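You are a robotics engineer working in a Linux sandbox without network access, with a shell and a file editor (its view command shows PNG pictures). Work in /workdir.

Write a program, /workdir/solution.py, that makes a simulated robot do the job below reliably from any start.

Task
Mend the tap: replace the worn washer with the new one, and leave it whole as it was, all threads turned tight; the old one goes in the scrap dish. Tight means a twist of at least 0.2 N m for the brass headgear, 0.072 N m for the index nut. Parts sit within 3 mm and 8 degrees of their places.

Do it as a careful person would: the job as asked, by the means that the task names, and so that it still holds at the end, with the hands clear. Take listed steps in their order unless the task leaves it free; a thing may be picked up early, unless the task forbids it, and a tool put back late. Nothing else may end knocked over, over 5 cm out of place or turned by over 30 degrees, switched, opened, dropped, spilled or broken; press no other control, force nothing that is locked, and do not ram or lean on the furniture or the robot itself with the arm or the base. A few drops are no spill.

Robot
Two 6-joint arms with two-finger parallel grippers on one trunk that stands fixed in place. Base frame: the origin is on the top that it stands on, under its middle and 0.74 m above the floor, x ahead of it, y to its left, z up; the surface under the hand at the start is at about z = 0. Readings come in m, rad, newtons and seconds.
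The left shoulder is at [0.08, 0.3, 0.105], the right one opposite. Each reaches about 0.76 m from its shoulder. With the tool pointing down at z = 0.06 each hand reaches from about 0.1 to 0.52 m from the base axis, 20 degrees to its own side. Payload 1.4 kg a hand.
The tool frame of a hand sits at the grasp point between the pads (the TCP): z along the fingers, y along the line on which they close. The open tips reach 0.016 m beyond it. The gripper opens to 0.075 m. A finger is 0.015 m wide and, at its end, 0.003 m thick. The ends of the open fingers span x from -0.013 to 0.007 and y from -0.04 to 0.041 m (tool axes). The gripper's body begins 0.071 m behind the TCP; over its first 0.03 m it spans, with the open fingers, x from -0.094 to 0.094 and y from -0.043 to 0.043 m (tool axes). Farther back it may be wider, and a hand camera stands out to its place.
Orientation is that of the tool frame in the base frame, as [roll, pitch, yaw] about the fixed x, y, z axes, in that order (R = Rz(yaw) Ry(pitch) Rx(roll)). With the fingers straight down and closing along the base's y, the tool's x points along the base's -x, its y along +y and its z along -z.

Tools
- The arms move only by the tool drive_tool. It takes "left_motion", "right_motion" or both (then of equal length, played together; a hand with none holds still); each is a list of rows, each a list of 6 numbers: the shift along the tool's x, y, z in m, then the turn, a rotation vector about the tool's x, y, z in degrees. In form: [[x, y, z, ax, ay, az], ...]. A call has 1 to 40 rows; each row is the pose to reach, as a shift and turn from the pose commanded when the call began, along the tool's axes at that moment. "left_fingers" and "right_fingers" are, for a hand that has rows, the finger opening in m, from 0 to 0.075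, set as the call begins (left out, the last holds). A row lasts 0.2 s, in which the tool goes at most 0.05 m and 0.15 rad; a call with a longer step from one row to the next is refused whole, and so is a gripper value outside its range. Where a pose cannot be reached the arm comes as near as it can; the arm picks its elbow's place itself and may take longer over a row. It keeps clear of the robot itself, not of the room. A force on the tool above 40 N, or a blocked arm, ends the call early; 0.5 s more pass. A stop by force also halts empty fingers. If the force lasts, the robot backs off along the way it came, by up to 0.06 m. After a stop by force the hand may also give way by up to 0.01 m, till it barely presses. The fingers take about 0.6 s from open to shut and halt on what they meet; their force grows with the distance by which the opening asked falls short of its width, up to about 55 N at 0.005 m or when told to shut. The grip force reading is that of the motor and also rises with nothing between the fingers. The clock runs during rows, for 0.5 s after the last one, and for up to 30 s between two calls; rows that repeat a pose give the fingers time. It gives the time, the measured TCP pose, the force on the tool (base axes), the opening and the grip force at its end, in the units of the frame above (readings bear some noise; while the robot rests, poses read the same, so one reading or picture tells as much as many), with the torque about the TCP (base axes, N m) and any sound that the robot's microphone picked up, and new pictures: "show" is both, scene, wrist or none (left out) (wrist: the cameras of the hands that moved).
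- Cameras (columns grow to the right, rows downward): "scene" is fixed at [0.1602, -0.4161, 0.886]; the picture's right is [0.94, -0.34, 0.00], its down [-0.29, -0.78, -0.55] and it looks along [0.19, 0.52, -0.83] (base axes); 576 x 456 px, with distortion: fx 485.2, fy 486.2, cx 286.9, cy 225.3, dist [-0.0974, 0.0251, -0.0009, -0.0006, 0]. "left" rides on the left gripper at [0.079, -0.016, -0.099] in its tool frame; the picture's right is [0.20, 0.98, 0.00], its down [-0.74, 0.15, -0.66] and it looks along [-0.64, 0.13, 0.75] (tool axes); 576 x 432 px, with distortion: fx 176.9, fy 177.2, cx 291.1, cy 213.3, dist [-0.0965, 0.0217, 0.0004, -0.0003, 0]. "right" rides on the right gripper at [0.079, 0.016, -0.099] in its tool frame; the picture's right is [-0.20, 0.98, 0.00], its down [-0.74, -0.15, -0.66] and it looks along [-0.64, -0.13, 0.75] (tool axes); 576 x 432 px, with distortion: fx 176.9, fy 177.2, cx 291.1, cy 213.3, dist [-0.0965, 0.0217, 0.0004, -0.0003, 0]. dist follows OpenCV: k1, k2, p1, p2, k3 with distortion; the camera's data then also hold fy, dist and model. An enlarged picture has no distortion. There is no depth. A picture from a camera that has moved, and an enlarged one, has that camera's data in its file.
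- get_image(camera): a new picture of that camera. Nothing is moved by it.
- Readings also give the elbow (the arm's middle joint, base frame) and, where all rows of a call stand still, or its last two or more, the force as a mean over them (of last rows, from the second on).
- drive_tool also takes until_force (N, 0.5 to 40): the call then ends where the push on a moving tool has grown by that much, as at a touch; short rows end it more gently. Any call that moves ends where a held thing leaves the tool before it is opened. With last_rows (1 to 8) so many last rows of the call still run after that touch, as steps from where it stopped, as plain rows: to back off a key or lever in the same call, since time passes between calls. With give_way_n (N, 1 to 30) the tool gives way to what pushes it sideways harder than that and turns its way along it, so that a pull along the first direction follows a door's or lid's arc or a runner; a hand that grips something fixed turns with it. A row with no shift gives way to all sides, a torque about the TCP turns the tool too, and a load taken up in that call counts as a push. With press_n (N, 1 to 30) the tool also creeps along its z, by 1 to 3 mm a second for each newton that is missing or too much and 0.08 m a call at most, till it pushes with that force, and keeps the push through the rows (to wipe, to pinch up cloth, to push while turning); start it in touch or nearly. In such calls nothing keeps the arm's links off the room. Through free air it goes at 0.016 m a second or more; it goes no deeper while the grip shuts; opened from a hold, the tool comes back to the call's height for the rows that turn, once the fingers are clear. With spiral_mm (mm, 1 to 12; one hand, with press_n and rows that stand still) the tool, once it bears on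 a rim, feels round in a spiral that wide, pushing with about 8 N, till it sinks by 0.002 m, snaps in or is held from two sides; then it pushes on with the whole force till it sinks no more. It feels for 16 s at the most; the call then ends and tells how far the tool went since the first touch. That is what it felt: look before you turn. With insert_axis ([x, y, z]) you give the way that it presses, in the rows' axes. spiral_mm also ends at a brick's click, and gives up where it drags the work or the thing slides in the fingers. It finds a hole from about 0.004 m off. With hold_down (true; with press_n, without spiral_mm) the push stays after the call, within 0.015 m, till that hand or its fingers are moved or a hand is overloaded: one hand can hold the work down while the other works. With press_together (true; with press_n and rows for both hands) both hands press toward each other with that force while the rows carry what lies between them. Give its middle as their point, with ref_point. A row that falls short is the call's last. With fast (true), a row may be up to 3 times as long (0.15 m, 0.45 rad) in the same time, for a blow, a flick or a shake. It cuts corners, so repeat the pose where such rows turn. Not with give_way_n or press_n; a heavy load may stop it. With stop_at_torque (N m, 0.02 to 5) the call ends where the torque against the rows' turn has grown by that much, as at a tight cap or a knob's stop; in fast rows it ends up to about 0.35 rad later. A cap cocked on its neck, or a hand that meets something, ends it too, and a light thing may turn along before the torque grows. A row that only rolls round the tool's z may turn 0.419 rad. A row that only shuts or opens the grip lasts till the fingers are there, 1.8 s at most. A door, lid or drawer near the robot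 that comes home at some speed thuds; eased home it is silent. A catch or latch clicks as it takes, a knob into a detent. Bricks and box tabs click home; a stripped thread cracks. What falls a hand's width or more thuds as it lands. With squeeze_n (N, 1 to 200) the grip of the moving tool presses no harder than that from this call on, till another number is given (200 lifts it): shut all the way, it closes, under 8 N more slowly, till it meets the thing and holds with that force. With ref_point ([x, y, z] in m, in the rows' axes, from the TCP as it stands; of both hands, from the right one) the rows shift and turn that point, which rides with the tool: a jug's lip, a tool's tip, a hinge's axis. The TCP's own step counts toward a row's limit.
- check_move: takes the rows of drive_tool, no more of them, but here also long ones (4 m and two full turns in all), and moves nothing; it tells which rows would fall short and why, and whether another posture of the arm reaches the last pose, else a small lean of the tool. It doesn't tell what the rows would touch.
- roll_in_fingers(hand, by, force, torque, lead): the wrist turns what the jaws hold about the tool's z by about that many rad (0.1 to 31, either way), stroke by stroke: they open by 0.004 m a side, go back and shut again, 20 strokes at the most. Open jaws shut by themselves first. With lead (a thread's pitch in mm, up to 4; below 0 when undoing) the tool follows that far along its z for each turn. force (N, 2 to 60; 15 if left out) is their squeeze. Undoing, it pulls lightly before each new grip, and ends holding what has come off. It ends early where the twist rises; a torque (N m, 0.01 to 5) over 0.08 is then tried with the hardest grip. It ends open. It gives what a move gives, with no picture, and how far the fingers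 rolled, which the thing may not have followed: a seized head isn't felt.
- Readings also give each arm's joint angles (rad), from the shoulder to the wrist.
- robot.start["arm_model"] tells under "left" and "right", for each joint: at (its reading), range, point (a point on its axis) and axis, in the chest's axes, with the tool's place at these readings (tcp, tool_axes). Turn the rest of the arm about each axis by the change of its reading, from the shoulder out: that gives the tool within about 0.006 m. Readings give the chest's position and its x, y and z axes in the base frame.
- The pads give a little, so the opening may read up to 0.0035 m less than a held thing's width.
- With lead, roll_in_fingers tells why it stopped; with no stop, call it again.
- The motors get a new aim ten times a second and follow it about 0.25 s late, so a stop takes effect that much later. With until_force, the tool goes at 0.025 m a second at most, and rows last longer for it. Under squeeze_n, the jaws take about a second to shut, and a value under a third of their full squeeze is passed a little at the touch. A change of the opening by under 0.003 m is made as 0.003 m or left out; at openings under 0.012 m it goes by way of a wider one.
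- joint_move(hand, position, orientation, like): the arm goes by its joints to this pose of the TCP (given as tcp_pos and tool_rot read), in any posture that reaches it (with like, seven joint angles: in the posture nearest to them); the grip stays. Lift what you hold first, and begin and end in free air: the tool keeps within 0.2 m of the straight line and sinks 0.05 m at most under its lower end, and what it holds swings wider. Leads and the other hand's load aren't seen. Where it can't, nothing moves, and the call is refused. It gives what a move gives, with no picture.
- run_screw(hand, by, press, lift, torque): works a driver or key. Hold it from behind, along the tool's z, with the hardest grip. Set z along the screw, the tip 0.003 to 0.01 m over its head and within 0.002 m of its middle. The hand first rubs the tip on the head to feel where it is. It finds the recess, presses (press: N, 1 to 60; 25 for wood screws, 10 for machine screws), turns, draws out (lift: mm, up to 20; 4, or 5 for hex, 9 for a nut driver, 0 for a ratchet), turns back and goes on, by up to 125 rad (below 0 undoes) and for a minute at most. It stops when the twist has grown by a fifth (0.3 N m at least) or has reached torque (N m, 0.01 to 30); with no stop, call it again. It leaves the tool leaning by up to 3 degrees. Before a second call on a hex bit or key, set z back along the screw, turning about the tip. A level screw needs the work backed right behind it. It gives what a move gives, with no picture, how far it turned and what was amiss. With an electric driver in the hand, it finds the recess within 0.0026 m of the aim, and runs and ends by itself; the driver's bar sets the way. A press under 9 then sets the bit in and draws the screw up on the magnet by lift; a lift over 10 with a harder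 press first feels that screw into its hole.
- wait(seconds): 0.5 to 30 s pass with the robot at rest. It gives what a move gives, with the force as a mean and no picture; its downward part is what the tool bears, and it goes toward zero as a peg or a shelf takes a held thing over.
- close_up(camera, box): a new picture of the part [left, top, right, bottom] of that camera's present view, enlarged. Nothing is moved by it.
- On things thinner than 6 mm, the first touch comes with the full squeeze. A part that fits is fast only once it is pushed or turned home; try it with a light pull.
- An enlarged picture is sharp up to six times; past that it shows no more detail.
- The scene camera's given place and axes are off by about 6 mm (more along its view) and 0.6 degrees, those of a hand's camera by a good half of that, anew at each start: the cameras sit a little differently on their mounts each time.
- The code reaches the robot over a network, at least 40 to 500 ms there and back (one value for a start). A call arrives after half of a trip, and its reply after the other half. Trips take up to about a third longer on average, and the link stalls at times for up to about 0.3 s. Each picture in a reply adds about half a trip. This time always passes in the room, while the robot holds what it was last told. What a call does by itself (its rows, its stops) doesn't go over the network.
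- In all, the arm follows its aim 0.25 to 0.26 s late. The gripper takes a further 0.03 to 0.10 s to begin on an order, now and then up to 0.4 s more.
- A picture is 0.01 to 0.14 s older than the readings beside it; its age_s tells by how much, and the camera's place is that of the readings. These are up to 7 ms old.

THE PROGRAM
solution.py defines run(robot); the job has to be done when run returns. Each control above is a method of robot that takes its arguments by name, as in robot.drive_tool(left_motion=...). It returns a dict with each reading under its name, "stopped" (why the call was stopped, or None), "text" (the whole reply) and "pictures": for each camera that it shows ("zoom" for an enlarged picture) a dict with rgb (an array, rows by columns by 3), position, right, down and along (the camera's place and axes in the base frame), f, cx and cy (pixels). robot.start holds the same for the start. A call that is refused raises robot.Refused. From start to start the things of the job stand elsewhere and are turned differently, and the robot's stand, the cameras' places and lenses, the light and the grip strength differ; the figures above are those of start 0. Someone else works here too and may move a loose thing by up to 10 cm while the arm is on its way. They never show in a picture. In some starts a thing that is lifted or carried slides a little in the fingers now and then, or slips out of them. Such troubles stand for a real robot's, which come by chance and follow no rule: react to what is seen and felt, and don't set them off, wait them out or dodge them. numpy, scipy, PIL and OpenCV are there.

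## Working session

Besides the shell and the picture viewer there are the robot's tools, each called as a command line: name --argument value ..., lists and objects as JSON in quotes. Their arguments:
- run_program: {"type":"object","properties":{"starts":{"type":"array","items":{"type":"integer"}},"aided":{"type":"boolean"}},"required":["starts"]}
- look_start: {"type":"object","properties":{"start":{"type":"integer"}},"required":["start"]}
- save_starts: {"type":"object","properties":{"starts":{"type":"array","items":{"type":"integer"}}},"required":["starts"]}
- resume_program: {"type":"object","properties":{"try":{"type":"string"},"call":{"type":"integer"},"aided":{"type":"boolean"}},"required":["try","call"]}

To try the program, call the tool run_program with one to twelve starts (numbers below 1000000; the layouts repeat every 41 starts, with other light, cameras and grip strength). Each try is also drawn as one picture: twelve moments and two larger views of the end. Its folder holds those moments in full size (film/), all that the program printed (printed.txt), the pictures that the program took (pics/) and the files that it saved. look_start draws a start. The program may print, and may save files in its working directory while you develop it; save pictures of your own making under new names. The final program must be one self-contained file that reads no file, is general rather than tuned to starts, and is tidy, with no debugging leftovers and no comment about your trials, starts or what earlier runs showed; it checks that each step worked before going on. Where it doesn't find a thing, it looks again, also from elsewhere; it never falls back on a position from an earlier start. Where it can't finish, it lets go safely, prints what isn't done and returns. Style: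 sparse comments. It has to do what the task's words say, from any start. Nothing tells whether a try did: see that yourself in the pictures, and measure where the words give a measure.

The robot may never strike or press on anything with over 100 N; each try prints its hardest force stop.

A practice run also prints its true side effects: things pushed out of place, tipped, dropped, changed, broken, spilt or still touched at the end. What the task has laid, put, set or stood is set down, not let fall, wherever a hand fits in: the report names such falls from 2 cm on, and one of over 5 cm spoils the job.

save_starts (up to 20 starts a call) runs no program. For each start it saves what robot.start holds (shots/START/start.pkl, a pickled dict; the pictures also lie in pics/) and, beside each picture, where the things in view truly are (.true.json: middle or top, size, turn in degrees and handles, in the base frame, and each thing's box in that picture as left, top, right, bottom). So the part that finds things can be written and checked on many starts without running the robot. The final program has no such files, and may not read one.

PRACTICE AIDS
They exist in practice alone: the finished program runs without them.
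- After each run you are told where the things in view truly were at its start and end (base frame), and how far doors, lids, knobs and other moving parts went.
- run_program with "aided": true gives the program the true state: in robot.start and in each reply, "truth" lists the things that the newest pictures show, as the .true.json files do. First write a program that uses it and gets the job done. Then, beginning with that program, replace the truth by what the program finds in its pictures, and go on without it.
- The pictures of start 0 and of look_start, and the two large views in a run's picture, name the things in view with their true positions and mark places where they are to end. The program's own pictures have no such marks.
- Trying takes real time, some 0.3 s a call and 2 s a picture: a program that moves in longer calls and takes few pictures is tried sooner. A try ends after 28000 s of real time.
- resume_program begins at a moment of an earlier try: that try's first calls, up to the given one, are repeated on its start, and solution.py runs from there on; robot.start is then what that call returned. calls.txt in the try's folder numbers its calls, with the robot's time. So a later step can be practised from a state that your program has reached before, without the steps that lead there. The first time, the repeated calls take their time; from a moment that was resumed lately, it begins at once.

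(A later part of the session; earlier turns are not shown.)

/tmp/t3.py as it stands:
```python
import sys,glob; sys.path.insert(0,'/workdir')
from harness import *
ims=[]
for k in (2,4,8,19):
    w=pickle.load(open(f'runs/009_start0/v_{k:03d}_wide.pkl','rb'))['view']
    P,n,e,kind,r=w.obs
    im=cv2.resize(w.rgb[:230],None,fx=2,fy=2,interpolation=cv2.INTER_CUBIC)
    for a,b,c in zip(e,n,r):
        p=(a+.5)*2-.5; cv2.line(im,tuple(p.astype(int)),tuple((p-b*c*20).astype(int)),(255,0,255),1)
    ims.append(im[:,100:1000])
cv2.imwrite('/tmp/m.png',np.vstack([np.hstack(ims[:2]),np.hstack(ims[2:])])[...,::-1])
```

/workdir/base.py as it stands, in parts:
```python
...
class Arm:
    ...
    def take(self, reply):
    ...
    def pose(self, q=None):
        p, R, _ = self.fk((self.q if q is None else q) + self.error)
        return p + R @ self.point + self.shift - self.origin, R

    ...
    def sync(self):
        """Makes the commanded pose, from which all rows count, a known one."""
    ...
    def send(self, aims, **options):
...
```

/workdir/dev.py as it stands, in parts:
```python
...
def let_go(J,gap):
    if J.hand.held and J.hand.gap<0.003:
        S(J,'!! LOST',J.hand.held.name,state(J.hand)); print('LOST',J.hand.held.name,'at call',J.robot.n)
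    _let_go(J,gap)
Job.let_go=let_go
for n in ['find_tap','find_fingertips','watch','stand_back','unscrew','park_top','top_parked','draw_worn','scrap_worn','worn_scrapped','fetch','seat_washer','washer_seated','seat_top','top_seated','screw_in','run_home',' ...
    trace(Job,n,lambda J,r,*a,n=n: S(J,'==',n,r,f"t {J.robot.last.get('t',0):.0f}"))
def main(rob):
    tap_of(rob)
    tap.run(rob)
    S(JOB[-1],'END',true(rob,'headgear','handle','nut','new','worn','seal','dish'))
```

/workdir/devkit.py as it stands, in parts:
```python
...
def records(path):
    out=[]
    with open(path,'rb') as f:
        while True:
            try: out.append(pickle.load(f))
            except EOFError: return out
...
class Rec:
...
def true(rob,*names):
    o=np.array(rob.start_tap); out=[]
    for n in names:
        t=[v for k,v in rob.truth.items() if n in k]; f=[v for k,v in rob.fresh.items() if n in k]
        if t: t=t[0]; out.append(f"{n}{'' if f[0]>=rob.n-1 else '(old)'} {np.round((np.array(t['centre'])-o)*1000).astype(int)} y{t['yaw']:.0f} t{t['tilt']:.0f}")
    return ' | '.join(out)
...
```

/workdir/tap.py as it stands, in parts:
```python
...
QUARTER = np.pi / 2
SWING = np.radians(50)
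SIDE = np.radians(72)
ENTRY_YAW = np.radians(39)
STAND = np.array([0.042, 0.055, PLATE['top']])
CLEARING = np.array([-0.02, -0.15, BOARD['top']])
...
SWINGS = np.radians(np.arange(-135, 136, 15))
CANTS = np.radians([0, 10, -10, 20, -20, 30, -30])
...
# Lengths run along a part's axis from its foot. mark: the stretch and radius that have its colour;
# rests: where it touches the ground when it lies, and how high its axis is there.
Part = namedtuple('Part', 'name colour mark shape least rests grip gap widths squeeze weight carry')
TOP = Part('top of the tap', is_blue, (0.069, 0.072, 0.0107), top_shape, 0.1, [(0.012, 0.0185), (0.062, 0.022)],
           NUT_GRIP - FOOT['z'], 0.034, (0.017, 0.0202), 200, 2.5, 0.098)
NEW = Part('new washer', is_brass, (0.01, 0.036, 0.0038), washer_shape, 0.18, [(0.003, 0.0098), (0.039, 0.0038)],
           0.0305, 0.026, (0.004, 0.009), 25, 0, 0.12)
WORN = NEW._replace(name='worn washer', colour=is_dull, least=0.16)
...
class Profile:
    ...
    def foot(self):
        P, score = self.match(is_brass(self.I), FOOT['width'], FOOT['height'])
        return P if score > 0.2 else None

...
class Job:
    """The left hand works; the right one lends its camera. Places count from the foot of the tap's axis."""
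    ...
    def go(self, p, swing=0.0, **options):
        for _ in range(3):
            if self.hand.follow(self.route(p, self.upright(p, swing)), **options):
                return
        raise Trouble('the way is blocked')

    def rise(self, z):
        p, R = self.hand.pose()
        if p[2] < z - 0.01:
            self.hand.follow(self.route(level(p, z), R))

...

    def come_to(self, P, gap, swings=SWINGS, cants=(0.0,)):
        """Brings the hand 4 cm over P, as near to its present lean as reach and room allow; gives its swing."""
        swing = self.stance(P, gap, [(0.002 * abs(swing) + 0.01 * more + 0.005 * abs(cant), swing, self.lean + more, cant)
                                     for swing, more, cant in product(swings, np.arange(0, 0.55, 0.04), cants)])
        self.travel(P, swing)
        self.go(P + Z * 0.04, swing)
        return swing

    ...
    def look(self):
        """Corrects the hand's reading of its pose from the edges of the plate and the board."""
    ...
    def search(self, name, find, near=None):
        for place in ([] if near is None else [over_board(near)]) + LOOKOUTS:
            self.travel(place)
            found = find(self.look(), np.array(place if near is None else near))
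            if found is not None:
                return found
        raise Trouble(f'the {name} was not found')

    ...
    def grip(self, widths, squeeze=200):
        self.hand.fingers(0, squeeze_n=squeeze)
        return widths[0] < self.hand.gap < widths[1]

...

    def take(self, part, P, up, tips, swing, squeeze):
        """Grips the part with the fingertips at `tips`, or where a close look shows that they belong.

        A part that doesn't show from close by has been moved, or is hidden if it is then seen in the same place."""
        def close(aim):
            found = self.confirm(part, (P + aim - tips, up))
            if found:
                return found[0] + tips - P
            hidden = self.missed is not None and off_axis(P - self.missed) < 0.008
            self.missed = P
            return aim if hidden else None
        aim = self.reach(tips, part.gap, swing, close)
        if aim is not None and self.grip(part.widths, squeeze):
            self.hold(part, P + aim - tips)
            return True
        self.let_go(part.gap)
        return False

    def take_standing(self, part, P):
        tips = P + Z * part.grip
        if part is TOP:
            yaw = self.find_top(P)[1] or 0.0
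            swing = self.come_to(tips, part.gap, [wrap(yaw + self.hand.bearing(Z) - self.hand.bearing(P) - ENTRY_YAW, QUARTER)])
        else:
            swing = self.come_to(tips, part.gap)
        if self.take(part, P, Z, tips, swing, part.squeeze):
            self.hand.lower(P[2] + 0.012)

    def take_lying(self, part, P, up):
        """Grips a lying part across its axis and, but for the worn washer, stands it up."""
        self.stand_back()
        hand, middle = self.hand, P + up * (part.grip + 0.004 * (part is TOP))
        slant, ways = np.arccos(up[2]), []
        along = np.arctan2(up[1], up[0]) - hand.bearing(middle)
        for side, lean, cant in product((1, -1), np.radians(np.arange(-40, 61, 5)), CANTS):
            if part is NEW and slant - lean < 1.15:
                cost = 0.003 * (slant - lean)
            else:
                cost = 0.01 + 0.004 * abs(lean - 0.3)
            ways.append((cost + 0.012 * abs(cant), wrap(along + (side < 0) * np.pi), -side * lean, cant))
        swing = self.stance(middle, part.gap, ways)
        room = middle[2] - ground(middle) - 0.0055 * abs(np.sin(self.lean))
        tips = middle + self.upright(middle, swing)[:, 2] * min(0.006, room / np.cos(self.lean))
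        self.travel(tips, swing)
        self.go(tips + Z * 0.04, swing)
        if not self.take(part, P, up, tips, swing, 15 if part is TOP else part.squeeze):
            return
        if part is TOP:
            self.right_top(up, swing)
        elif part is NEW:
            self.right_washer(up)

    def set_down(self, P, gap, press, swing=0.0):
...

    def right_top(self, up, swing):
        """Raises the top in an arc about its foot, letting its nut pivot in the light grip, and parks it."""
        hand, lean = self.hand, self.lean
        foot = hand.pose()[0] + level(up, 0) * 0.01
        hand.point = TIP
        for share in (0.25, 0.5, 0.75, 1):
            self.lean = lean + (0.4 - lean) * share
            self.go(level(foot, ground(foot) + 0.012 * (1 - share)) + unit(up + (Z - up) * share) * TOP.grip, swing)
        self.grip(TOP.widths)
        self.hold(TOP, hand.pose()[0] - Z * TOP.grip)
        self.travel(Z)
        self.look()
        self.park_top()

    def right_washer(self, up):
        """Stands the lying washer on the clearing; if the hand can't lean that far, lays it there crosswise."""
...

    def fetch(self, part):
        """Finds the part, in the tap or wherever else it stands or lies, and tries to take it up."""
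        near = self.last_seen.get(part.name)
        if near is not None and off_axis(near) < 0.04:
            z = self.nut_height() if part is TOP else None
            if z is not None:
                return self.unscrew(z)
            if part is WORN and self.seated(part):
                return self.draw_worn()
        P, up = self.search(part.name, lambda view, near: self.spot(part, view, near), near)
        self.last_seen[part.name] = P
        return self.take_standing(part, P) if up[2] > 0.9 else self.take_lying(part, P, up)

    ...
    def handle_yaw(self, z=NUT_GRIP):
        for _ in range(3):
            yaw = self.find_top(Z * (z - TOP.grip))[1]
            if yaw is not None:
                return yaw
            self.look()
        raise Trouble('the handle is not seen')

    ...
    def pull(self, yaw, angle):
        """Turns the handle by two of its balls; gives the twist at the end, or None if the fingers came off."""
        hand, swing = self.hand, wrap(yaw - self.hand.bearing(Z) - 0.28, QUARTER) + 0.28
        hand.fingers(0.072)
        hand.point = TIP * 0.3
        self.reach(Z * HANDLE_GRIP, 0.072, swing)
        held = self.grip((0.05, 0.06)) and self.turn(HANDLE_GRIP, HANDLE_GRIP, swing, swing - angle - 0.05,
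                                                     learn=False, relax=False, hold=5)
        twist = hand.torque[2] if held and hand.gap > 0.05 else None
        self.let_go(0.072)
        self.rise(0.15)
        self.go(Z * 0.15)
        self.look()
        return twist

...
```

```bash
cd /workdir; ls -la --time-style=full-iso tap_v*.py | cut -c24-; grep -n "0\.012)" tap_v*.py | cut -c1-150; ls -ld --time-style=full-iso runs/028_start17 runs/027_start5 | cut -c24-; grep -n -B6 -A3 "left the tool" runs/028_start17/dev.txt | cut -c1-200; grep -n -A14 "def fit_washer\|def close_tap\|def fetch_top\|def pick" tap_v2.py | head -90
```

```text
t 16112 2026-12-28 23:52:48.453682338 +0000 tap_v1.py
t 26918 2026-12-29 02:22:39.889819813 +0000 tap_v2.py
t 40121 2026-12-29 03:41:25.466198337 +0000 tap_v3.py
t 40121 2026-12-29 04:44:06.769221066 +0000 tap_v4.py
t 41304 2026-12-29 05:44:00.032362071 +0000 tap_v5.py
t 42298 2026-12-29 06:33:00.258445749 +0000 tap_v6.py
tap_v1.py:313:        hand.picture(P - Z * 0.012)
tap_v1.py:373:        P, score = Edges(v).place(lambda c, P: crown_shape(c, P, Z), P, Z, 0.012)
tap_v1.py:385:        hand.lower(P[2] + 0.012)
tap_v2.py:59:    shown = ((points - P) @ front > 0) | (np.abs((points - P) @ np.cross(front, Z)) > 0.012)
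tap_v2.py:340:        P, score = edges.place(lambda c, P: crown_shape(c, P, Z), P, Z, 0.012)
tap_v2.py:545:        hand.lower(P[2] + 0.012)
tap_v3.py:74:    shown = ((points - P) @ front > 0) | (np.abs((points - P) @ np.cross(front, Z)) > 0.012)
tap_v3.py:293:            return way[0] - min(self.clearance(P, attitude(bearing + way[1], *way[2:]), gap), 0.012)
tap_v3.py:445:        P, score = edges.place(crown_shape, P, Z, 0.012)
tap_v3.py:545:            self.hand.lower(P[2] + 0.012)
tap_v4.py:74:    shown = ((points - P) @ front > 0) | (np.abs((points - P) @ np.cross(front, Z)) > 0.012)
tap_v4.py:293:            return way[0] - min(self.clearance(P, attitude(bearing + way[1], *way[2:]), gap), 0.012)
tap_v4.py:445:        P, score = edges.place(crown_shape, P, Z, 0.012)
tap_v4.py:545:            self.hand.lower(P[2] + 0.012)
tap_v5.py:87:    shown = ((points - P) @ front > 0) | (np.abs((points - P) @ np.cross(front, Z)) > 0.012)
tap_v5.py:320:            return way[0] - min(self.clearance(P, attitude(bearing + way[1], *way[2:]), gap), 0.012)
tap_v5.py:472:        P, score = edges.place(crown_shape, P, Z, 0.012)
tap_v5.py:570:            self.hand.lower(P[2] + 0.012)
tap_v6.py:87:    shown = ((points - P) @ front > 0) | (np.abs((points - P) @ np.cross(front, Z)) > 0.012)
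tap_v6.py:326:            return way[0] - min(self.clearance(P, attitude(bearing + way[1], *way[2:]), gap), 0.012)
tap_v6.py:477:        P, score = edges.place(crown_shape, P, Z, 0.012)
tap_v6.py:585:            self.hand.lower(P[2] + 0.012)
t 4096 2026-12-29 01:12:13.876551208 +0000 runs/027_start5
t 4096 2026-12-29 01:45:30.656624189 +0000 runs/028_start17
67-180 == seat_washer t 0
68-182 look p [ 41.8  58.8 131.7] yaw -21 tilt 15.0 side -0.1 gap 33.8 Tz 0.01
69-183 top (array([42.9, 54.9, 23. ]), 75) [21. 16.] headgear [43 55 64] y-15 t0 | handle [43 55 85] y-14 t0 | nut [ 43  55 103] y-11 t0
70-185 look p [ 44.1  54.4 117.1] yaw 1 tilt 17.8 side -1.4 gap 33.8 Tz -0.01
71-191 reach [42.9 54.9 99.8] p [ 42.6  54.5 100. ] yaw 1 tilt 15.0 side -0.2 gap 33.8 Tz 0.00
72-192 grip top p [ 42.6  54.5 100. ] yaw 1 tilt 15.0 side -0.2 gap 18.7 Tz 0.00 50.6
73:193   ## stopped in row 7 (left hand): the held thing left the tool; the commanded pose is now the measured one
74-196 TROUBLE the top slipped out of the fingers
75-198 END headgear [44 54 64] y-15 t0 | handle [44 54 85] y-14 t0 | nut [ 44  54 103] y-11 t0 | new [-1  0 65] y-91 t0 | worn [ -3 175  33] y-58 t0 | seal [ 0  0 69] y-90 t0 | dish [  0 175  20] y-90
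533:    def fetch_top(self):
534-        hand, grip = self.hand, Z * (NUT_GRIP - FOOT['z'])
535-        self.go(self.stand + grip + Z * 0.035, left_fingers=0.034)
536-        self.look(hand)
537-        P, yaw = self.find_top(self.stand)
538-        if P is None:
539-            raise Trouble('the top is not where it was put')
540-        swing = (yaw + hand.bearing(Z) - hand.bearing(P) - ENTRY_YAW + QUARTER / 2) % QUARTER - QUARTER / 2
541-        self.reach(P + grip, 0.034, swing)
542-        if not self.grip('top', NUT_WIDTH):
543-            raise Trouble('the fingers do not find the index nut')
544-        hand.point, hand.load, self.stand = TIP - hand.pose()[1].T @ grip, TOP_WEIGHT, None
545-        hand.lower(P[2] + 0.012)
546-        self.rise(0.098)
547-        self.go(Z * 0.098)
```

```bash
cd /workdir; cat moved.py; ls runs/*/log.pkl | wc -l; df -h /workdir | tail -1; nproc
```

```text
import sys,glob; sys.path.insert(0,'/workdir')
from devkit import *
for d in sorted(glob.glob(f'runs/{sys.argv[1]}_*')):
    R=records(d+'/log.pkl'); last={}; ev=[]
    for i,(n,k,r) in enumerate(R):
        for t in r.get('truth') or []:
            if 'centre' in t:
                c=np.array(t['centre']); nm=t['name']
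                if nm in last and np.linalg.norm(c-last[nm])>0.004 and (nm in('scrap dish','red shorts','teal t-shirt','tap leaflet','spare tap body') or nm=='new washer' and c[2]<0.032): ev.append((i,nm,np.round((c-last[nm])*1000)))
                last[nm]=c
    print(d,ev)
70
/dev/vda        252G  5.4G   76G   7% /
2
```

```bash
cd /workdir; time python moved.py '0[2-4]?' 2>&1 | grep -v '\[\]$' | cut -c1-330
```

```text
Traceback (most recent call last):
  File "/workdir/moved.py", line 4, in <module>
  File "/workdir/devkit.py", line 10, in records
    with open(path,'rb') as f:
         ~~~~^^^^^^^^^^^
FileNotFoundError: [Errno 2] No such file or directory: 'runs/020_start14/log.pkl'
real	0m0.260s
user	0m0.233s
sys	0m0.060s
```

```bash
cd /workdir; sed -i "s#for d in sorted(glob.glob(f'runs/{sys.argv\[1\]}_\*')):#for d in sorted(os.path.dirname(p) for p in glob.glob(f'runs/{sys.argv[1]}_*/log.pkl')):#" moved.py; time python moved.py '0[2-4]?' 2>&1 | grep -v '\[\]$' | cut -c1-330
```

```text
runs/027_start5 [(327, 'spare tap body', array([1., 6., 0.])), (329, 'spare tap body', array([3., 7., 0.])), (343, 'spare tap body', array([6., 6., 0.])), (345, 'spare tap body', array([10., -9.,  0.])), (347, 'spare tap body', array([ 1., 15.,  0.])), (361, 'spare tap body', array([ 4., 12.,  0.])), (363, 'spare tap body', arra
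runs/029_start2 [(143, 'new washer', array([ -1.,   1., -18.])), (175, 'new washer', array([ 41., -18., -44.]))]
runs/033_start43 [(137, 'new washer', array([  39.,  -74., -137.]))]
runs/036_start42 [(203, 'new washer', array([  77.,  -31., -127.]))]
runs/038_start59 [(159, 'new washer', array([  0.,   0., -92.]))]
runs/038_start82 [(143, 'new washer', array([ 26., -19., -51.]))]
runs/038_start84 [(146, 'scrap dish', array([ 0., -6., 15.])), (147, 'scrap dish', array([  2.,   1., -15.])), (154, 'scrap dish', array([-7.,  0.,  0.])), (155, 'scrap dish', array([-4., -3.,  0.])), (158, 'scrap dish', array([5., 0., 0.]))]
runs/042_start102 [(126, 'scrap dish', array([2., 6., 0.])), (168, 'new washer', array([   0.,    0., -114.]))]
runs/042_start103 [(152, 'new washer', array([ -1.,   1., -37.]))]
real	0m5.119s
user	0m3.815s
sys	0m0.993s
```

```bash
cd /workdir; cat > t27.py <<'EOF'
from devkit import *
import re
np.set_printoptions(precision=2,suppress=True,linewidth=220)
for d in sorted(sum((glob.glob(f'runs/{p}_*') for p in sys.argv[1:]),[])):
    L=open(d+'/dev.txt').read().split('\n'); R=None
    for i,l in enumerate(L):
        if ' pull ' in l:
            R=R or records(d+'/log.pkl')
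            t=[x for x in L[:i] if ' turn ' in x][-1]; n=int(t.split()[0]); r=R[n][2]; r0=R[n-1][2]; r1=R[n+1][2]
            a=[x for x in L[:i] if ' top (' in x][-1]; b=[x for x in L[i:] if ' top (' in x]; b=b[0] if b else ''
            f=lambda x:'/'.join(re.findall(r' y(-?\d+) ',x))
            print(d[5:],f(a),'->',f(b),'T',r['left_ft_torque'],'before',r0['left_ft_torque'][2],'after',r1['left_ft_torque'][2],'F',r['left_contact_force'],'gap',r['left_finger_gap'],'grip',r['left_grasp_force'],re.search(r'p \[.*?\]',t).group(0))
EOF
python t27.py 034 039 041
```

```text
034_start44 -63/-63/-96 -> -65/-90/-122 T [0.12, -0.01, 0.47] before -0.03 after 0.06 F [2.7, -3.2, 2.6] gap 0.0559 grip 56.2 p [  0.4   0.2 122.2]
034_start47 -64/-64/-84 -> -66/-91/-110 T [0.04, 0.06, 0.44] before 0.02 after 0.04 F [3.9, -2.3, 2.2] gap 0.0558 grip 55.8 p [  1.3  -0.3 121.1]
034_start48 -62/-63/-98 -> -65/-90/-125 T [0.43, 0.03, 0.53] before 0.01 after 0.05 F [3.8, -2.9, 0.9] gap 0.0557 grip 54.8 p [  0.1   0.3 121. ]
034_start49 -60/-60/-77 -> -63/-88/-103 T [0.16, -0.02, 0.47] before 0.02 after 0.04 F [3.4, -3.3, 1.0] gap 0.0558 grip 52.0 p [  0.7   0.3 120.5]
034_start50 -63/-63/-99 -> -65/-91/-125 T [0.46, 0.04, 0.48] before 0.0 after 0.04 F [2.1, -4.3, 2.5] gap 0.0557 grip 56.3 p [ -1.9  -0.3 121.2]
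034_start51 -64/-64/-87 -> -65/-89/-110 T [0.27, 0.02, 0.44] before -0.02 after 0.05 F [2.4, -3.2, 0.8] gap 0.0559 grip 59.8 p [ -0.    0.8 120.9]
034_start52 -62/-63/-83 -> -65/-90/-108 T [0.17, -0.04, 0.45] before -0.01 after 0.04 F [1.8, -3.2, 1.0] gap 0.0559 grip 55.5 p [ -0.7   0.3 121.2]
034_start53 -63/-63/-87 -> -65/-87/-110 T [0.31, -0.01, 0.44] before -0.01 after 0.05 F [2.3, -3.8, -1.1] gap 0.0559 grip 57.9 p [  1.    0.1 119.7]
034_start54 -58/-58/-74 -> -60/-91/-105 T [0.39, 0.03, 0.28] before -0.01 after 0.08 F [3.5, -3.3, 1.4] gap 0.0558 grip 55.0 p [ -0.1   0.3 120.5]
034_start54 -60/-91/-105 -> -62/-115/-127 T [0.38, -0.24, 0.41] before -0.01 after 0.08 F [-3.9, -2.0, -0.3] gap 0.0558 grip 54.0 p [ -1.9  -0.1 120.6]
034_start55 -64/-64/-84 -> -66/-90/-108 T [0.52, 0.04, 0.49] before -0.02 after 0.07 F [1.1, -4.3, 1.8] gap 0.0559 grip 57.2 p [  0.7  -0.  120.8]
034_start56 -65/-65/-85 -> -67/-90/-108 T [0.01, -0.07, 0.47] before 0.02 after 0.05 F [2.9, -0.9, 1.5] gap 0.0559 grip 57.8 p [  0.7   0.3 121.6]
034_start57 -63/-64/-85 -> -65/-91/-111 T [0.16, -0.02, 0.49] before 0.03 after 0.09 F [2.7, -3.6, 0.2] gap 0.0557 grip 53.1 p [  0.2  -0.  121.5]
039_start83 -61/-61/-83 -> -64/-90/-109 T [0.36, 0.02, 0.45] before -0.05 after -0.01 F [2.2, -2.7, 0.6] gap 0.0558 grip 58.9 p [ -0.5   0.3 119. ]
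039_start85 -62/-63/-92 -> -65/-90/-119 T [0.2, -0.01, 0.4] before -0.02 after 0.02 F [3.8, -3.2, 1.3] gap 0.0559 grip 56.0 p [  1.2  -0.3 121.3]
039_start94 -64/-64/-87 -> -66/-88/-110 T [-0.01, -0.06, 0.43] before 0.0 after 0.01 F [2.1, -3.2, 0.7] gap 0.0558 grip 58.3 p [ -0.1   0.1 120.4]
039_start95 -63/-63/-95 -> -66/-91/-123 T [0.07, -0.01, 0.47] before 0.02 after 0.07 F [3.0, -2.6, 1.8] gap 0.056 grip 55.3 p [  0.1  -1.2 120.1]
041_start20 -60/-60/-87 -> -63/-89/-116 T [0.32, 0.01, 0.43] before -0.01 after 0.05 F [3.3, -3.6, 2.1] gap 0.0558 grip 49.5 p [  1.1   0.4 121.1]
041_start22 -61/-62/-92 -> -65/-91/-120 T [0.07, -0.15, 0.41] before 0.01 after 0.03 F [-4.3, 2.4, 0.6] gap 0.0559 grip 57.9 p [ -0.7   1.5 120.4]
041_start26 -62/-62/-75 -> -65/-88/-100 T [0.03, -0.04, 0.42] before 0.0 after 0.07 F [3.7, -2.7, 0.8] gap 0.0559 grip 53.0 p [  1.9   0.3 121.8]
```

```bash
cd /workdir; tail -62 runs/040_start26/calls.txt | head -40 | tr '\n' ';'; cat > dev8.py <<'EOF'
"""Replays a logged run of the same start offline up to the tightening, then goes on live in a resumed try."""
import dev
from dev import *
_tighten=Job.tighten
def reading(r): return f"T {r['left_ft_torque']} F {r['left_contact_force']} gap {r['left_finger_gap']} grip {r['left_grasp_force']} q {r['left_joint angles']} stopped {r.get('stopped')}"
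def experiment(J):
    pass
def tighten(J):
    rob=J.robot; del rob.old[rob.n+1:]
    print('resumed at',reading(rob.r.start))
    J.hand.take(rob.r.start); J.hand.aim=J.hand.q
    J.hand.sync(); J.hand.point=TIP*0.3
    J.let_go(0.072); J.rise(0.15); J.go(Z*0.15); J.look()
    y=J.handle_yaw(); print('after pull',np.degrees(y),true(rob,'headgear','handle','nut'))
    EXP[0](J)
EXP=[experiment]
Job.tighten=tighten
EOF
cat > solution.py <<'EOF'
import sys; sys.path.insert(0,'/workdir')
from dev8 import *
def run(robot):
    main(Rec(robot,'/workdir/runs/041_start20/log.pkl'))
EOF
```

```text
276 530.5 s drive_tool;277 534.3 s drive_tool;278 534.4 s close_up;279 536.1 s drive_tool;280 539.7 s drive_tool;281 541.3 s drive_tool;282 545.1 s drive_tool;283 545.1 s close_up;284 546.4 s drive_tool;285 547.6 s drive_tool;286 548.8 s drive_tool;287 550.4 s drive_tool;288 553.8 s drive_tool;289 555.4 s drive_tool;290 559.1 s drive_tool;291 559.2 s close_up;292 561.1 s drive_tool;293 563.6 s drive_tool;294 563.6 s get_image;295 564.9 s drive_tool;296 567.1 s drive_tool;297 568.3 s drive_tool;298 569.5 s drive_tool;299 570.9 s drive_tool;300 572.0 s drive_tool;301 573.2 s drive_tool;302 574.4 s drive_tool;303 576.0 s drive_tool;304 578.6 s drive_tool;305 580.2 s drive_tool;306 582.0 s drive_tool;307 584.4 s drive_tool;308 584.5 s get_image;309 584.6 s close_up;310 587.3 s drive_tool;311 587.4 s get_image;312 589.6 s drive_tool;313 590.8 s drive_tool;314 592.0 s drive_tool;315 593.2 s drive_tool;
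```

resume_program --try "040_start20" --call 275 --aided true

```text
start 20: the program ran to its end; ended at 650 s after 10 calls; force stops 0; side effects: none; picture: runs/043_start20/film.png
truly, at the start (base frame, m): brass headgear middle [0.325, 0.2, 0.1], turned -90.0 degrees; chrome shroud middle [0.325, 0.2, 0.086], turned -90.0 degrees; cross handle middle [0.325, 0.2, 0.121], turned -90.0 degrees; marker ring middle [0.325, 0.2, 0.129], turned -90.0 degrees; index nut middle [0.325, 0.2, 0.139], turned -90.0 degrees; tap scrap top [0.325, 0.375, 0.013], turned -90.0 degrees; red shorts middle [0.362, -0.195, 0.033], its own corners (two of the hem, then the upper outer ends) [[0.313, -0.184, 0.001], [0.319, -0.302, 0.001], [0.428, -0.314, 0.004], [0.454, -0.166, 0.003]], the middle of its top edge [0.383, -0.271, 0.001], 18% lying open; scrap dish middle [0.325, 0.375, 0.02], turned -90.0 degrees; spare tap body middle [0.308, 0.2, 0.039], turned -90.0 degrees; tap mending board middle [0.295, 0.2, 0.005], turned -90.0 degrees; tap leaflet middle [0.6, 0.228, 0.133], turned -86.0 degrees; tea towel middle [0.672, -0.161, 0.191], its own corners [[0.806, -0.15, 0.088], [0.561, -0.15, 0.066], [0.543, -0.172, 0.082], [0.783, -0.166, 0.065]], 10% lying open; teal t-shirt middle [0.369, 0.625, 0.035], its own corners (two of the hem, then the upper outer ends) [[0.288, 0.63, 0.002], [0.364, 0.648, 0.001], [0.385, 0.527, 0.001], [0.308, 0.698, 0.003]], the middle of its top edge [0.461, 0.572, 0.002], 17% lying open; tea towel middle [0.734, -0.159, -0.104], its own corners [[0.877, -0.149, -0.205], [0.611, -0.146, -0.229], [0.592, -0.165, -0.205], [0.863, -0.168, -0.225]], 10% lying open
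truly, at the end (base frame, m): brass headgear middle [0.325, 0.2, 0.1], turned -65.0 degrees; chrome shroud middle [0.325, 0.201, 0.086], turned -64.0 degrees; cross handle middle [0.325, 0.2, 0.121], turned -91.0 degrees; marker ring middle [0.325, 0.2, 0.129], turned -91.0 degrees; index nut middle [0.325, 0.2, 0.139], turned -118.0 degrees; worn washer middle [0.323, 0.374, 0.033], turned -56.0 degrees; tap scrap top [0.325, 0.375, 0.013], turned -90.0 degrees; spare tap body middle [0.308, 0.2, 0.039], turned -90.0 degrees; tap mending board middle [0.295, 0.2, 0.005], turned -90.0 degrees; scrap dish middle [0.325, 0.375, 0.02], turned -90.0 degrees; red shorts middle [0.362, -0.195, 0.033], its own corners (two of the hem, then the upper outer ends) [[0.313, -0.184, 0.001], [0.319, -0.302, 0.001], [0.428, -0.314, 0.004], [0.454, -0.166, 0.003]], the middle of its top edge [0.383, -0.271, 0.001], 18% lying open; tap leaflet middle [0.6, 0.228, 0.133], turned -86.0 degrees; tea towel middle [0.672, -0.161, 0.191], its own corners [[0.806, -0.15, 0.088], [0.561, -0.15, 0.066], [0.543, -0.172, 0.082], [0.783, -0.166, 0.065]], 10% lying open
resumed at T [0.19, 0.12, 0.33] F [2.2, -2.9, 0.6] gap 0.0558 grip 49.9 q [0.346, -0.056, 0.0, 1.861, 1.063, 1.621, 0.375] stopped None
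after pull 88.5 headgear [  0   0 100] y-65 t0 | handle [  0   0 121] y-91 t0 | nut [  0   0 139] y-118 t0
```

```bash
cd /workdir; cat > solution.py <<'EOF'
import sys; sys.path.insert(0,'/workdir')
from dev8 import *
def run(robot):
    main(Rec(robot,'/workdir/runs/041_start26/log.pkl'))
EOF
```

```text
(no output)
```

resume_program --try "040_start26" --call 304 --aided true

```text
start 26: the program ran to its end; ended at 609 s after 10 calls; force stops 0; side effects: none; picture: runs/044_start26/film.png
truly, at the start (base frame, m): new washer middle [0.418, -0.135, 0.029], turned 81.0 degrees; brass headgear middle [0.375, 0.1, 0.1], turned -90.0 degrees; chrome shroud middle [0.375, 0.1, 0.086], turned -90.0 degrees; cross handle middle [0.375, 0.1, 0.121], turned -90.0 degrees; marker ring middle [0.375, 0.1, 0.129], turned -90.0 degrees; index nut middle [0.375, 0.1, 0.139], turned -90.0 degrees; tap scrap top [0.375, 0.275, 0.013], turned -90.0 degrees; red shorts middle [0.411, -0.294, 0.033], its own corners (two of the hem, then the upper outer ends) [[0.363, -0.284, 0.001], [0.369, -0.402, 0.001], [0.478, -0.414, 0.005], [0.504, -0.266, 0.003]], the middle of its top edge [0.433, -0.371, 0.001], 18% lying open; scrap dish middle [0.375, 0.275, 0.02], turned -90.0 degrees; spare tap body middle [0.358, 0.1, 0.039], turned -90.0 degrees; tap mending board middle [0.345, 0.1, 0.005], turned -90.0 degrees; teal t-shirt middle [0.419, 0.525, 0.035], its own corners (two of the hem, then the upper outer ends) [[0.338, 0.53, 0.002], [0.414, 0.548, 0.001], [0.435, 0.427, 0.001], [0.358, 0.598, 0.003]], the middle of its top edge [0.511, 0.472, 0.002], 17% lying open; tap leaflet middle [0.649, 0.159, 0.133], turned -90.0 degrees; tea towel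 middle [0.723, -0.259, 0.191], its own corners [[0.858, -0.25, 0.087], [0.612, -0.248, 0.066], [0.592, -0.273, 0.082], [0.836, -0.265, 0.065]], 10% lying open
truly, at the end (base frame, m): brass headgear middle [0.375, 0.1, 0.1], turned -65.0 degrees; chrome shroud middle [0.376, 0.1, 0.086], turned -64.0 degrees; cross handle middle [0.374, 0.1, 0.121], turned -91.0 degrees; marker ring middle [0.375, 0.1, 0.129], turned -91.0 degrees; index nut middle [0.375, 0.1, 0.139], turned -102.0 degrees; worn washer middle [0.375, 0.274, 0.033], turned -61.0 degrees; tap scrap top [0.375, 0.275, 0.013], turned -90.0 degrees; spare tap body middle [0.358, 0.1, 0.039], turned -90.0 degrees; tap mending board middle [0.345, 0.1, 0.005], turned -90.0 degrees; scrap dish middle [0.375, 0.275, 0.02], turned -90.0 degrees; red shorts middle [0.411, -0.295, 0.033], its own corners (two of the hem, then the upper outer ends) [[0.363, -0.284, 0.001], [0.369, -0.402, 0.001], [0.478, -0.414, 0.004], [0.504, -0.266, 0.003]], the middle of its top edge [0.433, -0.371, 0.001], 18% lying open; tap leaflet middle [0.649, 0.159, 0.133], turned -90.0 degrees; tea towel middle [0.723, -0.259, 0.191], its own corners [[0.858, -0.25, 0.087], [0.612, -0.248, 0.066], [0.592, -0.273, 0.082], [0.836, -0.265, 0.065]], 10% lying open
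resumed at T [0.08, -0.05, 0.3] F [3.6, -3.6, 2.0] gap 0.0559 grip 53.0 q [0.564, 0.305, 0.0, 1.445, 1.138, 1.684, 0.511] stopped None
after pull 0.0 headgear [  0   0 100] y-65 t0 | handle [ -1   0 121] y-91 t0 | nut [  0   0 139] y-102 t0
```

```bash
cd /workdir; cat > solution.py <<'EOF'
import numpy as np
from scipy.spatial.transform import Rotation
def run(robot):
    r=robot.start
    def show(tag,r): print(tag,r['t'],'T',r['left_ft_torque'],'rot',r['left_tool_rot'],'q',r['left_joint angles'][-3:],[(t['name'][:6],round(t['yaw'],1)) for t in r.get('truth',[]) if t['name'] in('brass headgear','cross handle','index nut')])
    show('start',r)
    for k in range(2): show('wait',robot.wait(seconds=0.5))
    for k in range(6):
        R=Rotation.from_euler('xyz',r['left_tool_rot']).as_matrix()
        w=R.T@np.array([0,0,-2.0])
        r=robot.drive_tool(left_motion=[[0,0,0,*w.tolist()]]*(1 if k%2 else 5),show='scene'); show('step',r)
EOF
```

```text
(no output)
```

resume_program --try "040_start26" --call 304 --aided true

```text
start 26: the program ran to its end; ended at 588 s after 8 calls; force stops 0; side effects: tap handle is still touched; picture: runs/045_start26/film.png
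truly, at the start (base frame, m): new washer middle [0.418, -0.135, 0.029], turned 81.0 degrees; brass headgear middle [0.375, 0.1, 0.1], turned -90.0 degrees; chrome shroud middle [0.375, 0.1, 0.086], turned -90.0 degrees; cross handle middle [0.375, 0.1, 0.121], turned -90.0 degrees; marker ring middle [0.375, 0.1, 0.129], turned -90.0 degrees; index nut middle [0.375, 0.1, 0.139], turned -90.0 degrees; tap scrap top [0.375, 0.275, 0.013], turned -90.0 degrees; red shorts middle [0.411, -0.294, 0.033], its own corners (two of the hem, then the upper outer ends) [[0.363, -0.284, 0.001], [0.369, -0.402, 0.001], [0.478, -0.414, 0.005], [0.504, -0.266, 0.003]], the middle of its top edge [0.433, -0.371, 0.001], 18% lying open; scrap dish middle [0.375, 0.275, 0.02], turned -90.0 degrees; spare tap body middle [0.358, 0.1, 0.039], turned -90.0 degrees; tap mending board middle [0.345, 0.1, 0.005], turned -90.0 degrees; teal t-shirt middle [0.419, 0.525, 0.035], its own corners (two of the hem, then the upper outer ends) [[0.338, 0.53, 0.002], [0.414, 0.548, 0.001], [0.435, 0.427, 0.001], [0.358, 0.598, 0.003]], the middle of its top edge [0.511, 0.472, 0.002], 17% lying open; tap leaflet middle [0.649, 0.159, 0.133], turned -90.0 degrees; tea towel middle [0.723, -0.259, 0.191], its own corners [[0.858, -0.25, 0.087], [0.612, -0.248, 0.066], [0.592, -0.273, 0.082], [0.836, -0.265, 0.065]], 10% lying open
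truly, at the end (base frame, m): brass headgear middle [0.375, 0.1, 0.1], turned -66.0 degrees; chrome shroud middle [0.376, 0.1, 0.086], turned -65.0 degrees; cross handle middle [0.375, 0.1, 0.121], turned -101.0 degrees; marker ring middle [0.375, 0.101, 0.129], turned -101.0 degrees; index nut middle [0.375, 0.1, 0.139], turned -108.0 degrees; worn washer middle [0.375, 0.274, 0.033], turned -61.0 degrees; tap scrap top [0.375, 0.275, 0.013], turned -90.0 degrees; spare tap body middle [0.358, 0.1, 0.039], turned -90.0 degrees; tap mending board middle [0.345, 0.1, 0.005], turned -90.0 degrees; scrap dish middle [0.375, 0.275, 0.02], turned -90.0 degrees; red shorts middle [0.411, -0.295, 0.033], its own corners (two of the hem, then the upper outer ends) [[0.363, -0.284, 0.001], [0.369, -0.402, 0.001], [0.478, -0.414, 0.004], [0.504, -0.266, 0.003]], the middle of its top edge [0.433, -0.371, 0.001], 18% lying open; tap leaflet middle [0.649, 0.159, 0.133], turned -90.0 degrees; teal t-shirt middle [0.419, 0.525, 0.035], its own corners (two of the hem, then the upper outer ends) [[0.338, 0.53, 0.002], [0.414, 0.548, 0.001], [0.435, 0.427, 0.001], [0.358, 0.598, 0.003]], the middle of its top edge [0.511, 0.472, 0.002], 17% lying open
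start 578.6 T [0.08, -0.05, 0.3] rot [-3.114, 0.276, 3.107] q [1.138, 1.684, 0.511] [('brass ', -65.0), ('cross ', -90.0), ('index ', -101.0)]
wait 579.7 T [0.12, -0.02, 0.17] rot [-3.114, 0.276, 3.092] q [1.136, 1.681, 0.497] [('brass ', -65.0), ('cross ', -90.0), ('index ', -102.0)]
wait 580.7 T [0.16, -0.01, 0.11] rot [-3.114, 0.276, 3.087] q [1.134, 1.679, 0.492] [('brass ', -65.0), ('cross ', -91.0), ('index ', -102.0)]
step 582.3 T [0.32, 0.0, 0.21] rot [-3.114, 0.278, 3.061] q [1.127, 1.674, 0.466] [('brass ', -66.0), ('cross ', -92.0), ('index ', -102.0)]
step 583.2 T [0.28, -0.05, 0.4] rot [-3.114, 0.277, 3.046] q [1.126, 1.669, 0.45] [('brass ', -66.0), ('cross ', -93.0), ('index ', -103.0)]
step 584.8 T [0.04, -0.04, 0.23] rot [-3.116, 0.279, 2.996] q [1.121, 1.658, 0.403] [('brass ', -66.0), ('cross ', -96.0), ('index ', -105.0)]
step 585.6 T [0.18, -0.03, 0.36] rot [-3.114, 0.277, 2.979] q [1.119, 1.653, 0.384] [('brass ', -66.0), ('cross ', -97.0), ('index ', -106.0)]
step 587.4 T [0.02, 0.01, 0.26] rot [-3.116, 0.279, 2.931] q [1.115, 1.641, 0.337] [('brass ', -66.0), ('cross ', -100.0), ('index ', -107.0)]
step 588.2 T [0.23, -0.03, 0.41] rot [-3.114, 0.277, 2.911] q [1.114, 1.634, 0.318] [('brass ', -66.0), ('cross ', -101.0), ('index ', -108.0)]
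```

```bash
cd /workdir; cat > t28.py <<'EOF'
import re,glob,sys,numpy as np
for d in sorted(sum((glob.glob(f'runs/{p}_*') for p in sys.argv[1:]),[])):
    try: L=open(d+'/dev.txt').read().split('\n')
    except: continue
    k=[i for i,l in enumerate(L) if '== seat_top' in l]; e=[i for i,l in enumerate(L) if '== screw_in' in l]
    if not e or not k: continue
    ent=[re.search(r'headgear\S* \[.*?\] y(-?\d+)',l) for l in L[k[-1]:e[-1]]]; ent=[int(m.group(1)) for m in ent if m]
    pre=[re.search(r'headgear\S* \[.*?\] y(-?\d+)',l) for l in L[k[-1]-8:k[-1]]]; pre=[int(m.group(1)) for m in pre if m]
    out=[]
    for l in L[e[-1]:]:
        if ' turn ' in l: T=l.split('Tz ')[1]
        elif ' top (' in l:
            y=int(re.findall(r' y(-?\d+) ',l)[0])
            if y<-45: out.append(f'{y-ent[0]}({T})')
    print(d[5:],pre[-1:],ent[0],' '.join(out))
EOF
python t28.py 030 031 032 034 039 041
```

```text
030_start3 [-54] -54 -7(0.26) -10(0.35) -13(0.51)
031_start17 [-53] -53 -7(0.29) -11(0.45) -13(0.45)
031_start18 [-54] -54 -7(0.30) -10(0.30) -13(0.46)
034_start44 [-52] -53 -6(0.26) -10(0.29) -12(0.47)
034_start47 [-53] -53 -8(0.36) -11(0.38) -13(0.44)
034_start48 [-51] -51 -7(0.23) -11(0.41) -14(0.53)
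034_start49 [-51] -50 -8(0.30) -10(0.30) -13(0.47)
034_start50 [-53] -52 -7(0.25) -11(0.37) -13(0.48)
034_start51 [-52] -53 -6(0.30) -11(0.48) -12(0.44)
034_start52 [-51] -52 -7(0.31) -10(0.48) -13(0.45)
034_start53 [-51] -53 -9(0.48) -10(0.48) -12(0.44)
034_start54 [-49] -49 -6(0.14) -9(0.37) -11(0.28) -11(0.28) -11(0.26) -13(0.41)
034_start55 [-53] -54 -6(0.20) -10(0.46) -12(0.49)
034_start56 [-54] -54 -8(0.15) -11(0.40) -13(0.47)
034_start57 [-52] -53 -8(0.33) -10(0.41) -12(0.49)
039_start83 [-51] -52 -8(0.35) -9(0.31) -12(0.45)
039_start85 [-53] -53 -6(0.19) -9(0.30) -12(0.40)
039_start94 [-54] -54 -6(0.27) -10(0.49) -12(0.43)
039_start95 [-53] -53 -7(0.23) -10(0.35) -13(0.47)
041_start20 [-51] -51 -6(0.22) -9(0.29) -12(0.43)
041_start22 [-53] -51 -7(0.22) -10(0.44) -14(0.41)
041_start26 [-52] -54 -6(0.28) -8(0.16) -11(0.42)
```

```bash
cd /workdir; grep -l "take_lying" runs/*/dev.txt; for r in 036_start42 037_start42; do echo == $r; grep -n -m1 take_lying runs/$r/dev.txt; awk '$1>=100 && $1<=150' runs/$r/dev.txt | grep -v " look \|stand_back" | cut -c1-210 | head -32; done; grep -n -A22 "def take_lying" tap_v4.py | head -70
```

```text
runs/036_start42/dev.txt
runs/038_start82/dev.txt
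runs/038_start84/dev.txt
runs/042_start102/dev.txt
== 036_start42
14:113 take_lying 67.74493365982863 p [99.6 29.8 21.1] yaw 116 tilt -13.9 side 4.8 gap 19.6 Tz -0.01
102 confirm top of the tap [100.   30.   21.1] up [-43.  89.  15.] 0.114 headgear [85 67 29] y33 t83
112 reach [63.2 99.2 27.3] p [63.4 98.8 27. ] yaw 116 tilt -13.9 side 5.2 gap 33.9 Tz -0.01
113 grip True p [ 65.4 100.1  27. ] yaw 116 tilt -13.9 side 4.8 gap 19.6 Tz -0.01 7.9
113 take_lying 67.74493365982863 p [99.6 29.8 21.1] yaw 116 tilt -13.9 side 4.8 gap 19.6 Tz -0.01
114   ## stopped in row 12 (left hand): the held thing left the tool; the commanded pose is now the measured one
115 !! LOST top of the tap p [62.5 98.4 96.5] yaw 116 tilt -15.9 side -4.9 gap 0.0 Tz -0.01
116 == top_parked False t 254
120 spot top of the tap [82.7 71.1  9. ] up [  0.   0. 100.] 0.055 headgear [84 72 50] y63 t0
121 top (array([82.7, 69.9,  9. ]), 64) [21. 17.] headgear [84 72 50] y63 t0 | handle [84 72 71] y64 t0 | nut [84 72 89] y64 t0
121 stance [82.7 71.1 85.8] 12.855619380083352
126 confirm top of the tap [82.9 71.4  9. ] up [  0.   0. 100.] 0.151 headgear [84 72 50] y63 t0
134 reach [82.9 71.4 85.8] p [82.8 71.4 85.8] yaw 11 tilt 14.6 side 0.1 gap 33.9 Tz -0.03
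135 grip True p [82.8 71.3 85.9] yaw 11 tilt 14.6 side 0.1 gap 18.9 Tz -0.01 59.2
136 == fetch None t 283
145 set down [42. 55. 23.] p [ 41.1  55.3 100.2] yaw -5 tilt 15.4 side 0.1 gap 39.9 Tz -0.03
145 == park_top None t 298
147 confirm top of the tap [43.6 54.5 23. ] up [  0.   0. 100.] 0.178 headgear [44 55 64] y47 t0
147 == top_parked True t 0
== 037_start42
547:    def take_lying(self, part, P, up):
548-        """Grips a lying part across its axis; gives the lean of the hand that would then hold it upright."""
549-        hand, middle = self.hand, P + up * (part.grip + 0.004 * (part is TOP))
550-        slant, ways = np.arccos(up[2]), []
551-        along = np.arctan2(up[1], up[0]) - hand.bearing(middle)
552-        for side, lean, cant in product((1, -1), np.radians(np.arange(-40, 61, 5)), CANTS):
553-            if part is NEW and slant - lean < 1.15:
554-                cost = 0.003 * (slant - lean)
555-            else:
556-                cost = 0.01 + 0.004 * abs(lean - 0.3)
557-            ways.append((cost + 0.012 * abs(cant), wrap(along + (side < 0) * np.pi), -side * lean, cant))
558-        swing = self.stance(middle, part.gap, ways)
559-        room = middle[2] - ground(middle) - 0.0055 * abs(np.sin(self.lean))
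560-        tips = middle + self.upright(middle, swing)[:, 2] * min(0.006, room / np.cos(self.lean))
561-        self.travel(tips, swing)
562-        self.go(tips + Z * 0.04, swing)
563-        if self.take(part, P, up, tips, swing, 12 if part is TOP else part.squeeze):
564-            R = hand.pose()[1]
565-            return np.arctan2(-up @ R[:, 0], -up @ R[:, 2])
566-        return None
567-
568-    def set_down(self, P, gap, press, swing=0.0):
569-        hand = self.handgrep: runs/037_start42/dev.txt: No such file or directory
awk: fatal: cannot open file `runs/037_start42/dev.txt' for reading: No such file or directory
```

```bash
cd /workdir; cp tap.py tap_v7.py; cp base.py base_v7.py; python - <<'EOF'
s=open('tap.py').read()
def rep(a,b):
    global s
    assert s.count(a)==1,(s.count(a),a)
    s=s.replace(a,b)
rep("""# rests: where it touches the ground when it lies, and how high its axis is there.
Part = namedtuple('Part', 'name colour mark shape least rests grip gap widths squeeze weight carry')""",
"""# rests: where it touches the ground when it lies, and how high its axis is there;
# leeway: how far it may lean as it is stood on its foot.
Part = namedtuple('Part', 'name colour mark shape least rests grip gap widths squeeze weight carry leeway')""")
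rep("(0.017, 0.0202), 200, 2.5, 0.098)","(0.017, 0.0202), 200, 2.5, 0.098, 0.05)")
rep("(0.004, 0.009), 25, 0, 0.12)","(0.004, 0.009), 25, 0, 0.12, 0.3)")
rep("SIDE = np.radians(72)\n","SIDE = np.radians(72)\nMOST_LEAN = 0.85\n")
rep("def come_to(self, P, gap, swings=SWINGS, cants=(0.0,)):","def come_to(self, P, gap, swings=SWINGS, cants=(0.0,), leeway=0.55):")
rep("product(swings, np.arange(0, 0.55, 0.04), cants)])","product(swings, np.arange(0, leeway, 0.04), cants)])")
rep("if part is NEW and slant - lean < 1.15:","if part is not WORN and slant - lean < MOST_LEAN + part.leeway:")
rep("""        if not self.take(part, P, up, tips, swing, 15 if part is TOP else part.squeeze):
            return
        if part is TOP:
            self.right_top(up, swing)
        elif part is NEW:
            self.right_washer(up)
""","""        if self.take(part, P, up, tips, swing) and part is not WORN:
            self.stand_up(part, up)
""")
rep("def take(self, part, P, up, tips, swing, squeeze):","def take(self, part, P, up, tips, swing):")
rep("if aim is not None and self.grip(part.widths, squeeze):","if aim is not None and self.grip(part.widths, part.squeeze):")
rep("if self.take(part, P, Z, tips, swing, part.squeeze):","if self.take(part, P, Z, tips, swing):")
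a=s.index("    def right_top(self"); b=s.index("    def fetch(self")
s=s[:a]+'''    def stand_up(self, part, up):
        """Stands a part that was gripped lying; if the hand can't lean that far, lays it crosswise on the clearing."""
        R = self.hand.pose()[1]
        lean = np.arctan2(-up @ R[:, 0], -up @ R[:, 2])
        self.rise(0.13)
        if abs(lean) < MOST_LEAN + part.leeway + 0.1:
            spot, self.lean = STAND if part is TOP else CLEARING, np.clip(lean, -MOST_LEAN - 0.1, MOST_LEAN)
            swing = self.come_to(spot, part.gap, leeway=2 * part.leeway)
        else:
            spot = CLEARING + Z * part.rests[0][1]
            swing = self.come_to(spot, part.gap, [-QUARTER if lean > 0 else 1.0], CANTS)
        self.look()
        self.set_down(spot, part.gap, 0.0, swing)

'''+s[b:]
rep("""                                                     learn=False, relax=False, hold=5)
        twist = hand.torque[2] if held and hand.gap > 0.05 else None
""","""                                                     learn=False, relax=False, hold=0)
        twist = hand.torque[2] if held and hand.gap > 0.05 else None
        hand.send([hand.aim] * 3)
""")
open('tap.py','w').write(s)
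d=open('dev.py').read().replace("'right_top','right_washer'","'stand_up'")
open('dev.py','w').write(d)
EOF
cat t3.py | head -60
```

```text
"""kinematic dry run of the righting sequences"""
import sys; sys.path.insert(0,'/workdir')
from devkit import *
from tap import *
import time
rob=Rec(None,'/workdir/runs/030_start17/log.pkl',quiet=True)
J=Job(rob); hand=J.hand
W={}
def tool():
    p,R=hand.pose(); return p-R@hand.point,R
def follow(path,**k):
    for q in path:
        hand.q=hand.aim=q
        if 'rel' in W:
            p,R=tool(); W['P'],W['up']=p+R@W['rel'][0],R@W['rel'][1]
        c=J.clearance(*hand.pose(),0.02); W['c']=min(W['c'],c)
    return True
hand.follow=follow
def trim(p,*a,**k): follow([hand.joints(p,hand.pose()[1])])
hand.trim=trim
hand.fingers=lambda gap,**k: W.pop('rel',None)
J.look=lambda: None
J.confirm=lambda part,pose: (W['P'],W['up'])
J.gauge=lambda: None
J.find_top=lambda P:(P,0.3)
def grip(*a):
    p,R=tool(); W['rel']=(R.T@(W['P']-p),R.T@W['up']); return True
J.grip=grip
def lie(part,mid,a):
    (s0,h0),(s1,h1)=part.rests; sl=(h1-h0)/(s1-s0)
    up=heading(a)*np.sqrt(1-sl*sl)+Z*sl
    W['P'],W['up']=level(mid,ground(mid)+h0+sl*(part.grip-s0))-up*part.grip,up
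for origin in [(0.375,0.1,0),(0.325,0.1,0),(0.375,0.2,0),(0.325,0.2,0)]:
  hand.origin=np.array(origin); print('origin',origin)
  for part,places in [(NEW,[(0.06,-0.22),(-0.08,-0.15),(0.0,-0.055)]),(TOP,[(0.04,0.055),(0.09,0.04),(-0.04,0.06)])]:
    for x,y in places:
        out=[]
        for a in range(0,360,45):
            P=np.array([x,y,0.]); J.let_go(0.03); hand.q=np.array([0,0.4,1.3,1.2,1.55,0]); W['c']=1
            hand.q=J.route(level(P,OVER_ALL),J.upright(P))[-1]
            lie(part,P,np.radians(a)+hand.bearing(P)); txt=''
            try:
              for n in range(4):
                J.take_lying(part,W['P'],W['up'])
                if part is TOP: txt+='T'; break
                tilt=np.degrees(np.arccos(W['up'][2])); txt+=f"{tilt:.0f}/{(W['P'][2]-0.009)*1000:.0f} "
                if tilt<35: break
                lie(part,W['P']+W['up']*part.grip,np.arctan2(W['up'][1],W['up'][0]))
            except Trouble as e:
                tb=traceback.extract_tb(sys.exc_info()[2]); txt+='X'+'>'.join(f.name[:7] for f in tb[1:4])
            out.append(f"{txt} c{W['c']*1000:.0f}")
        print(part.name[:3],x,y,'|'.join(out))
```

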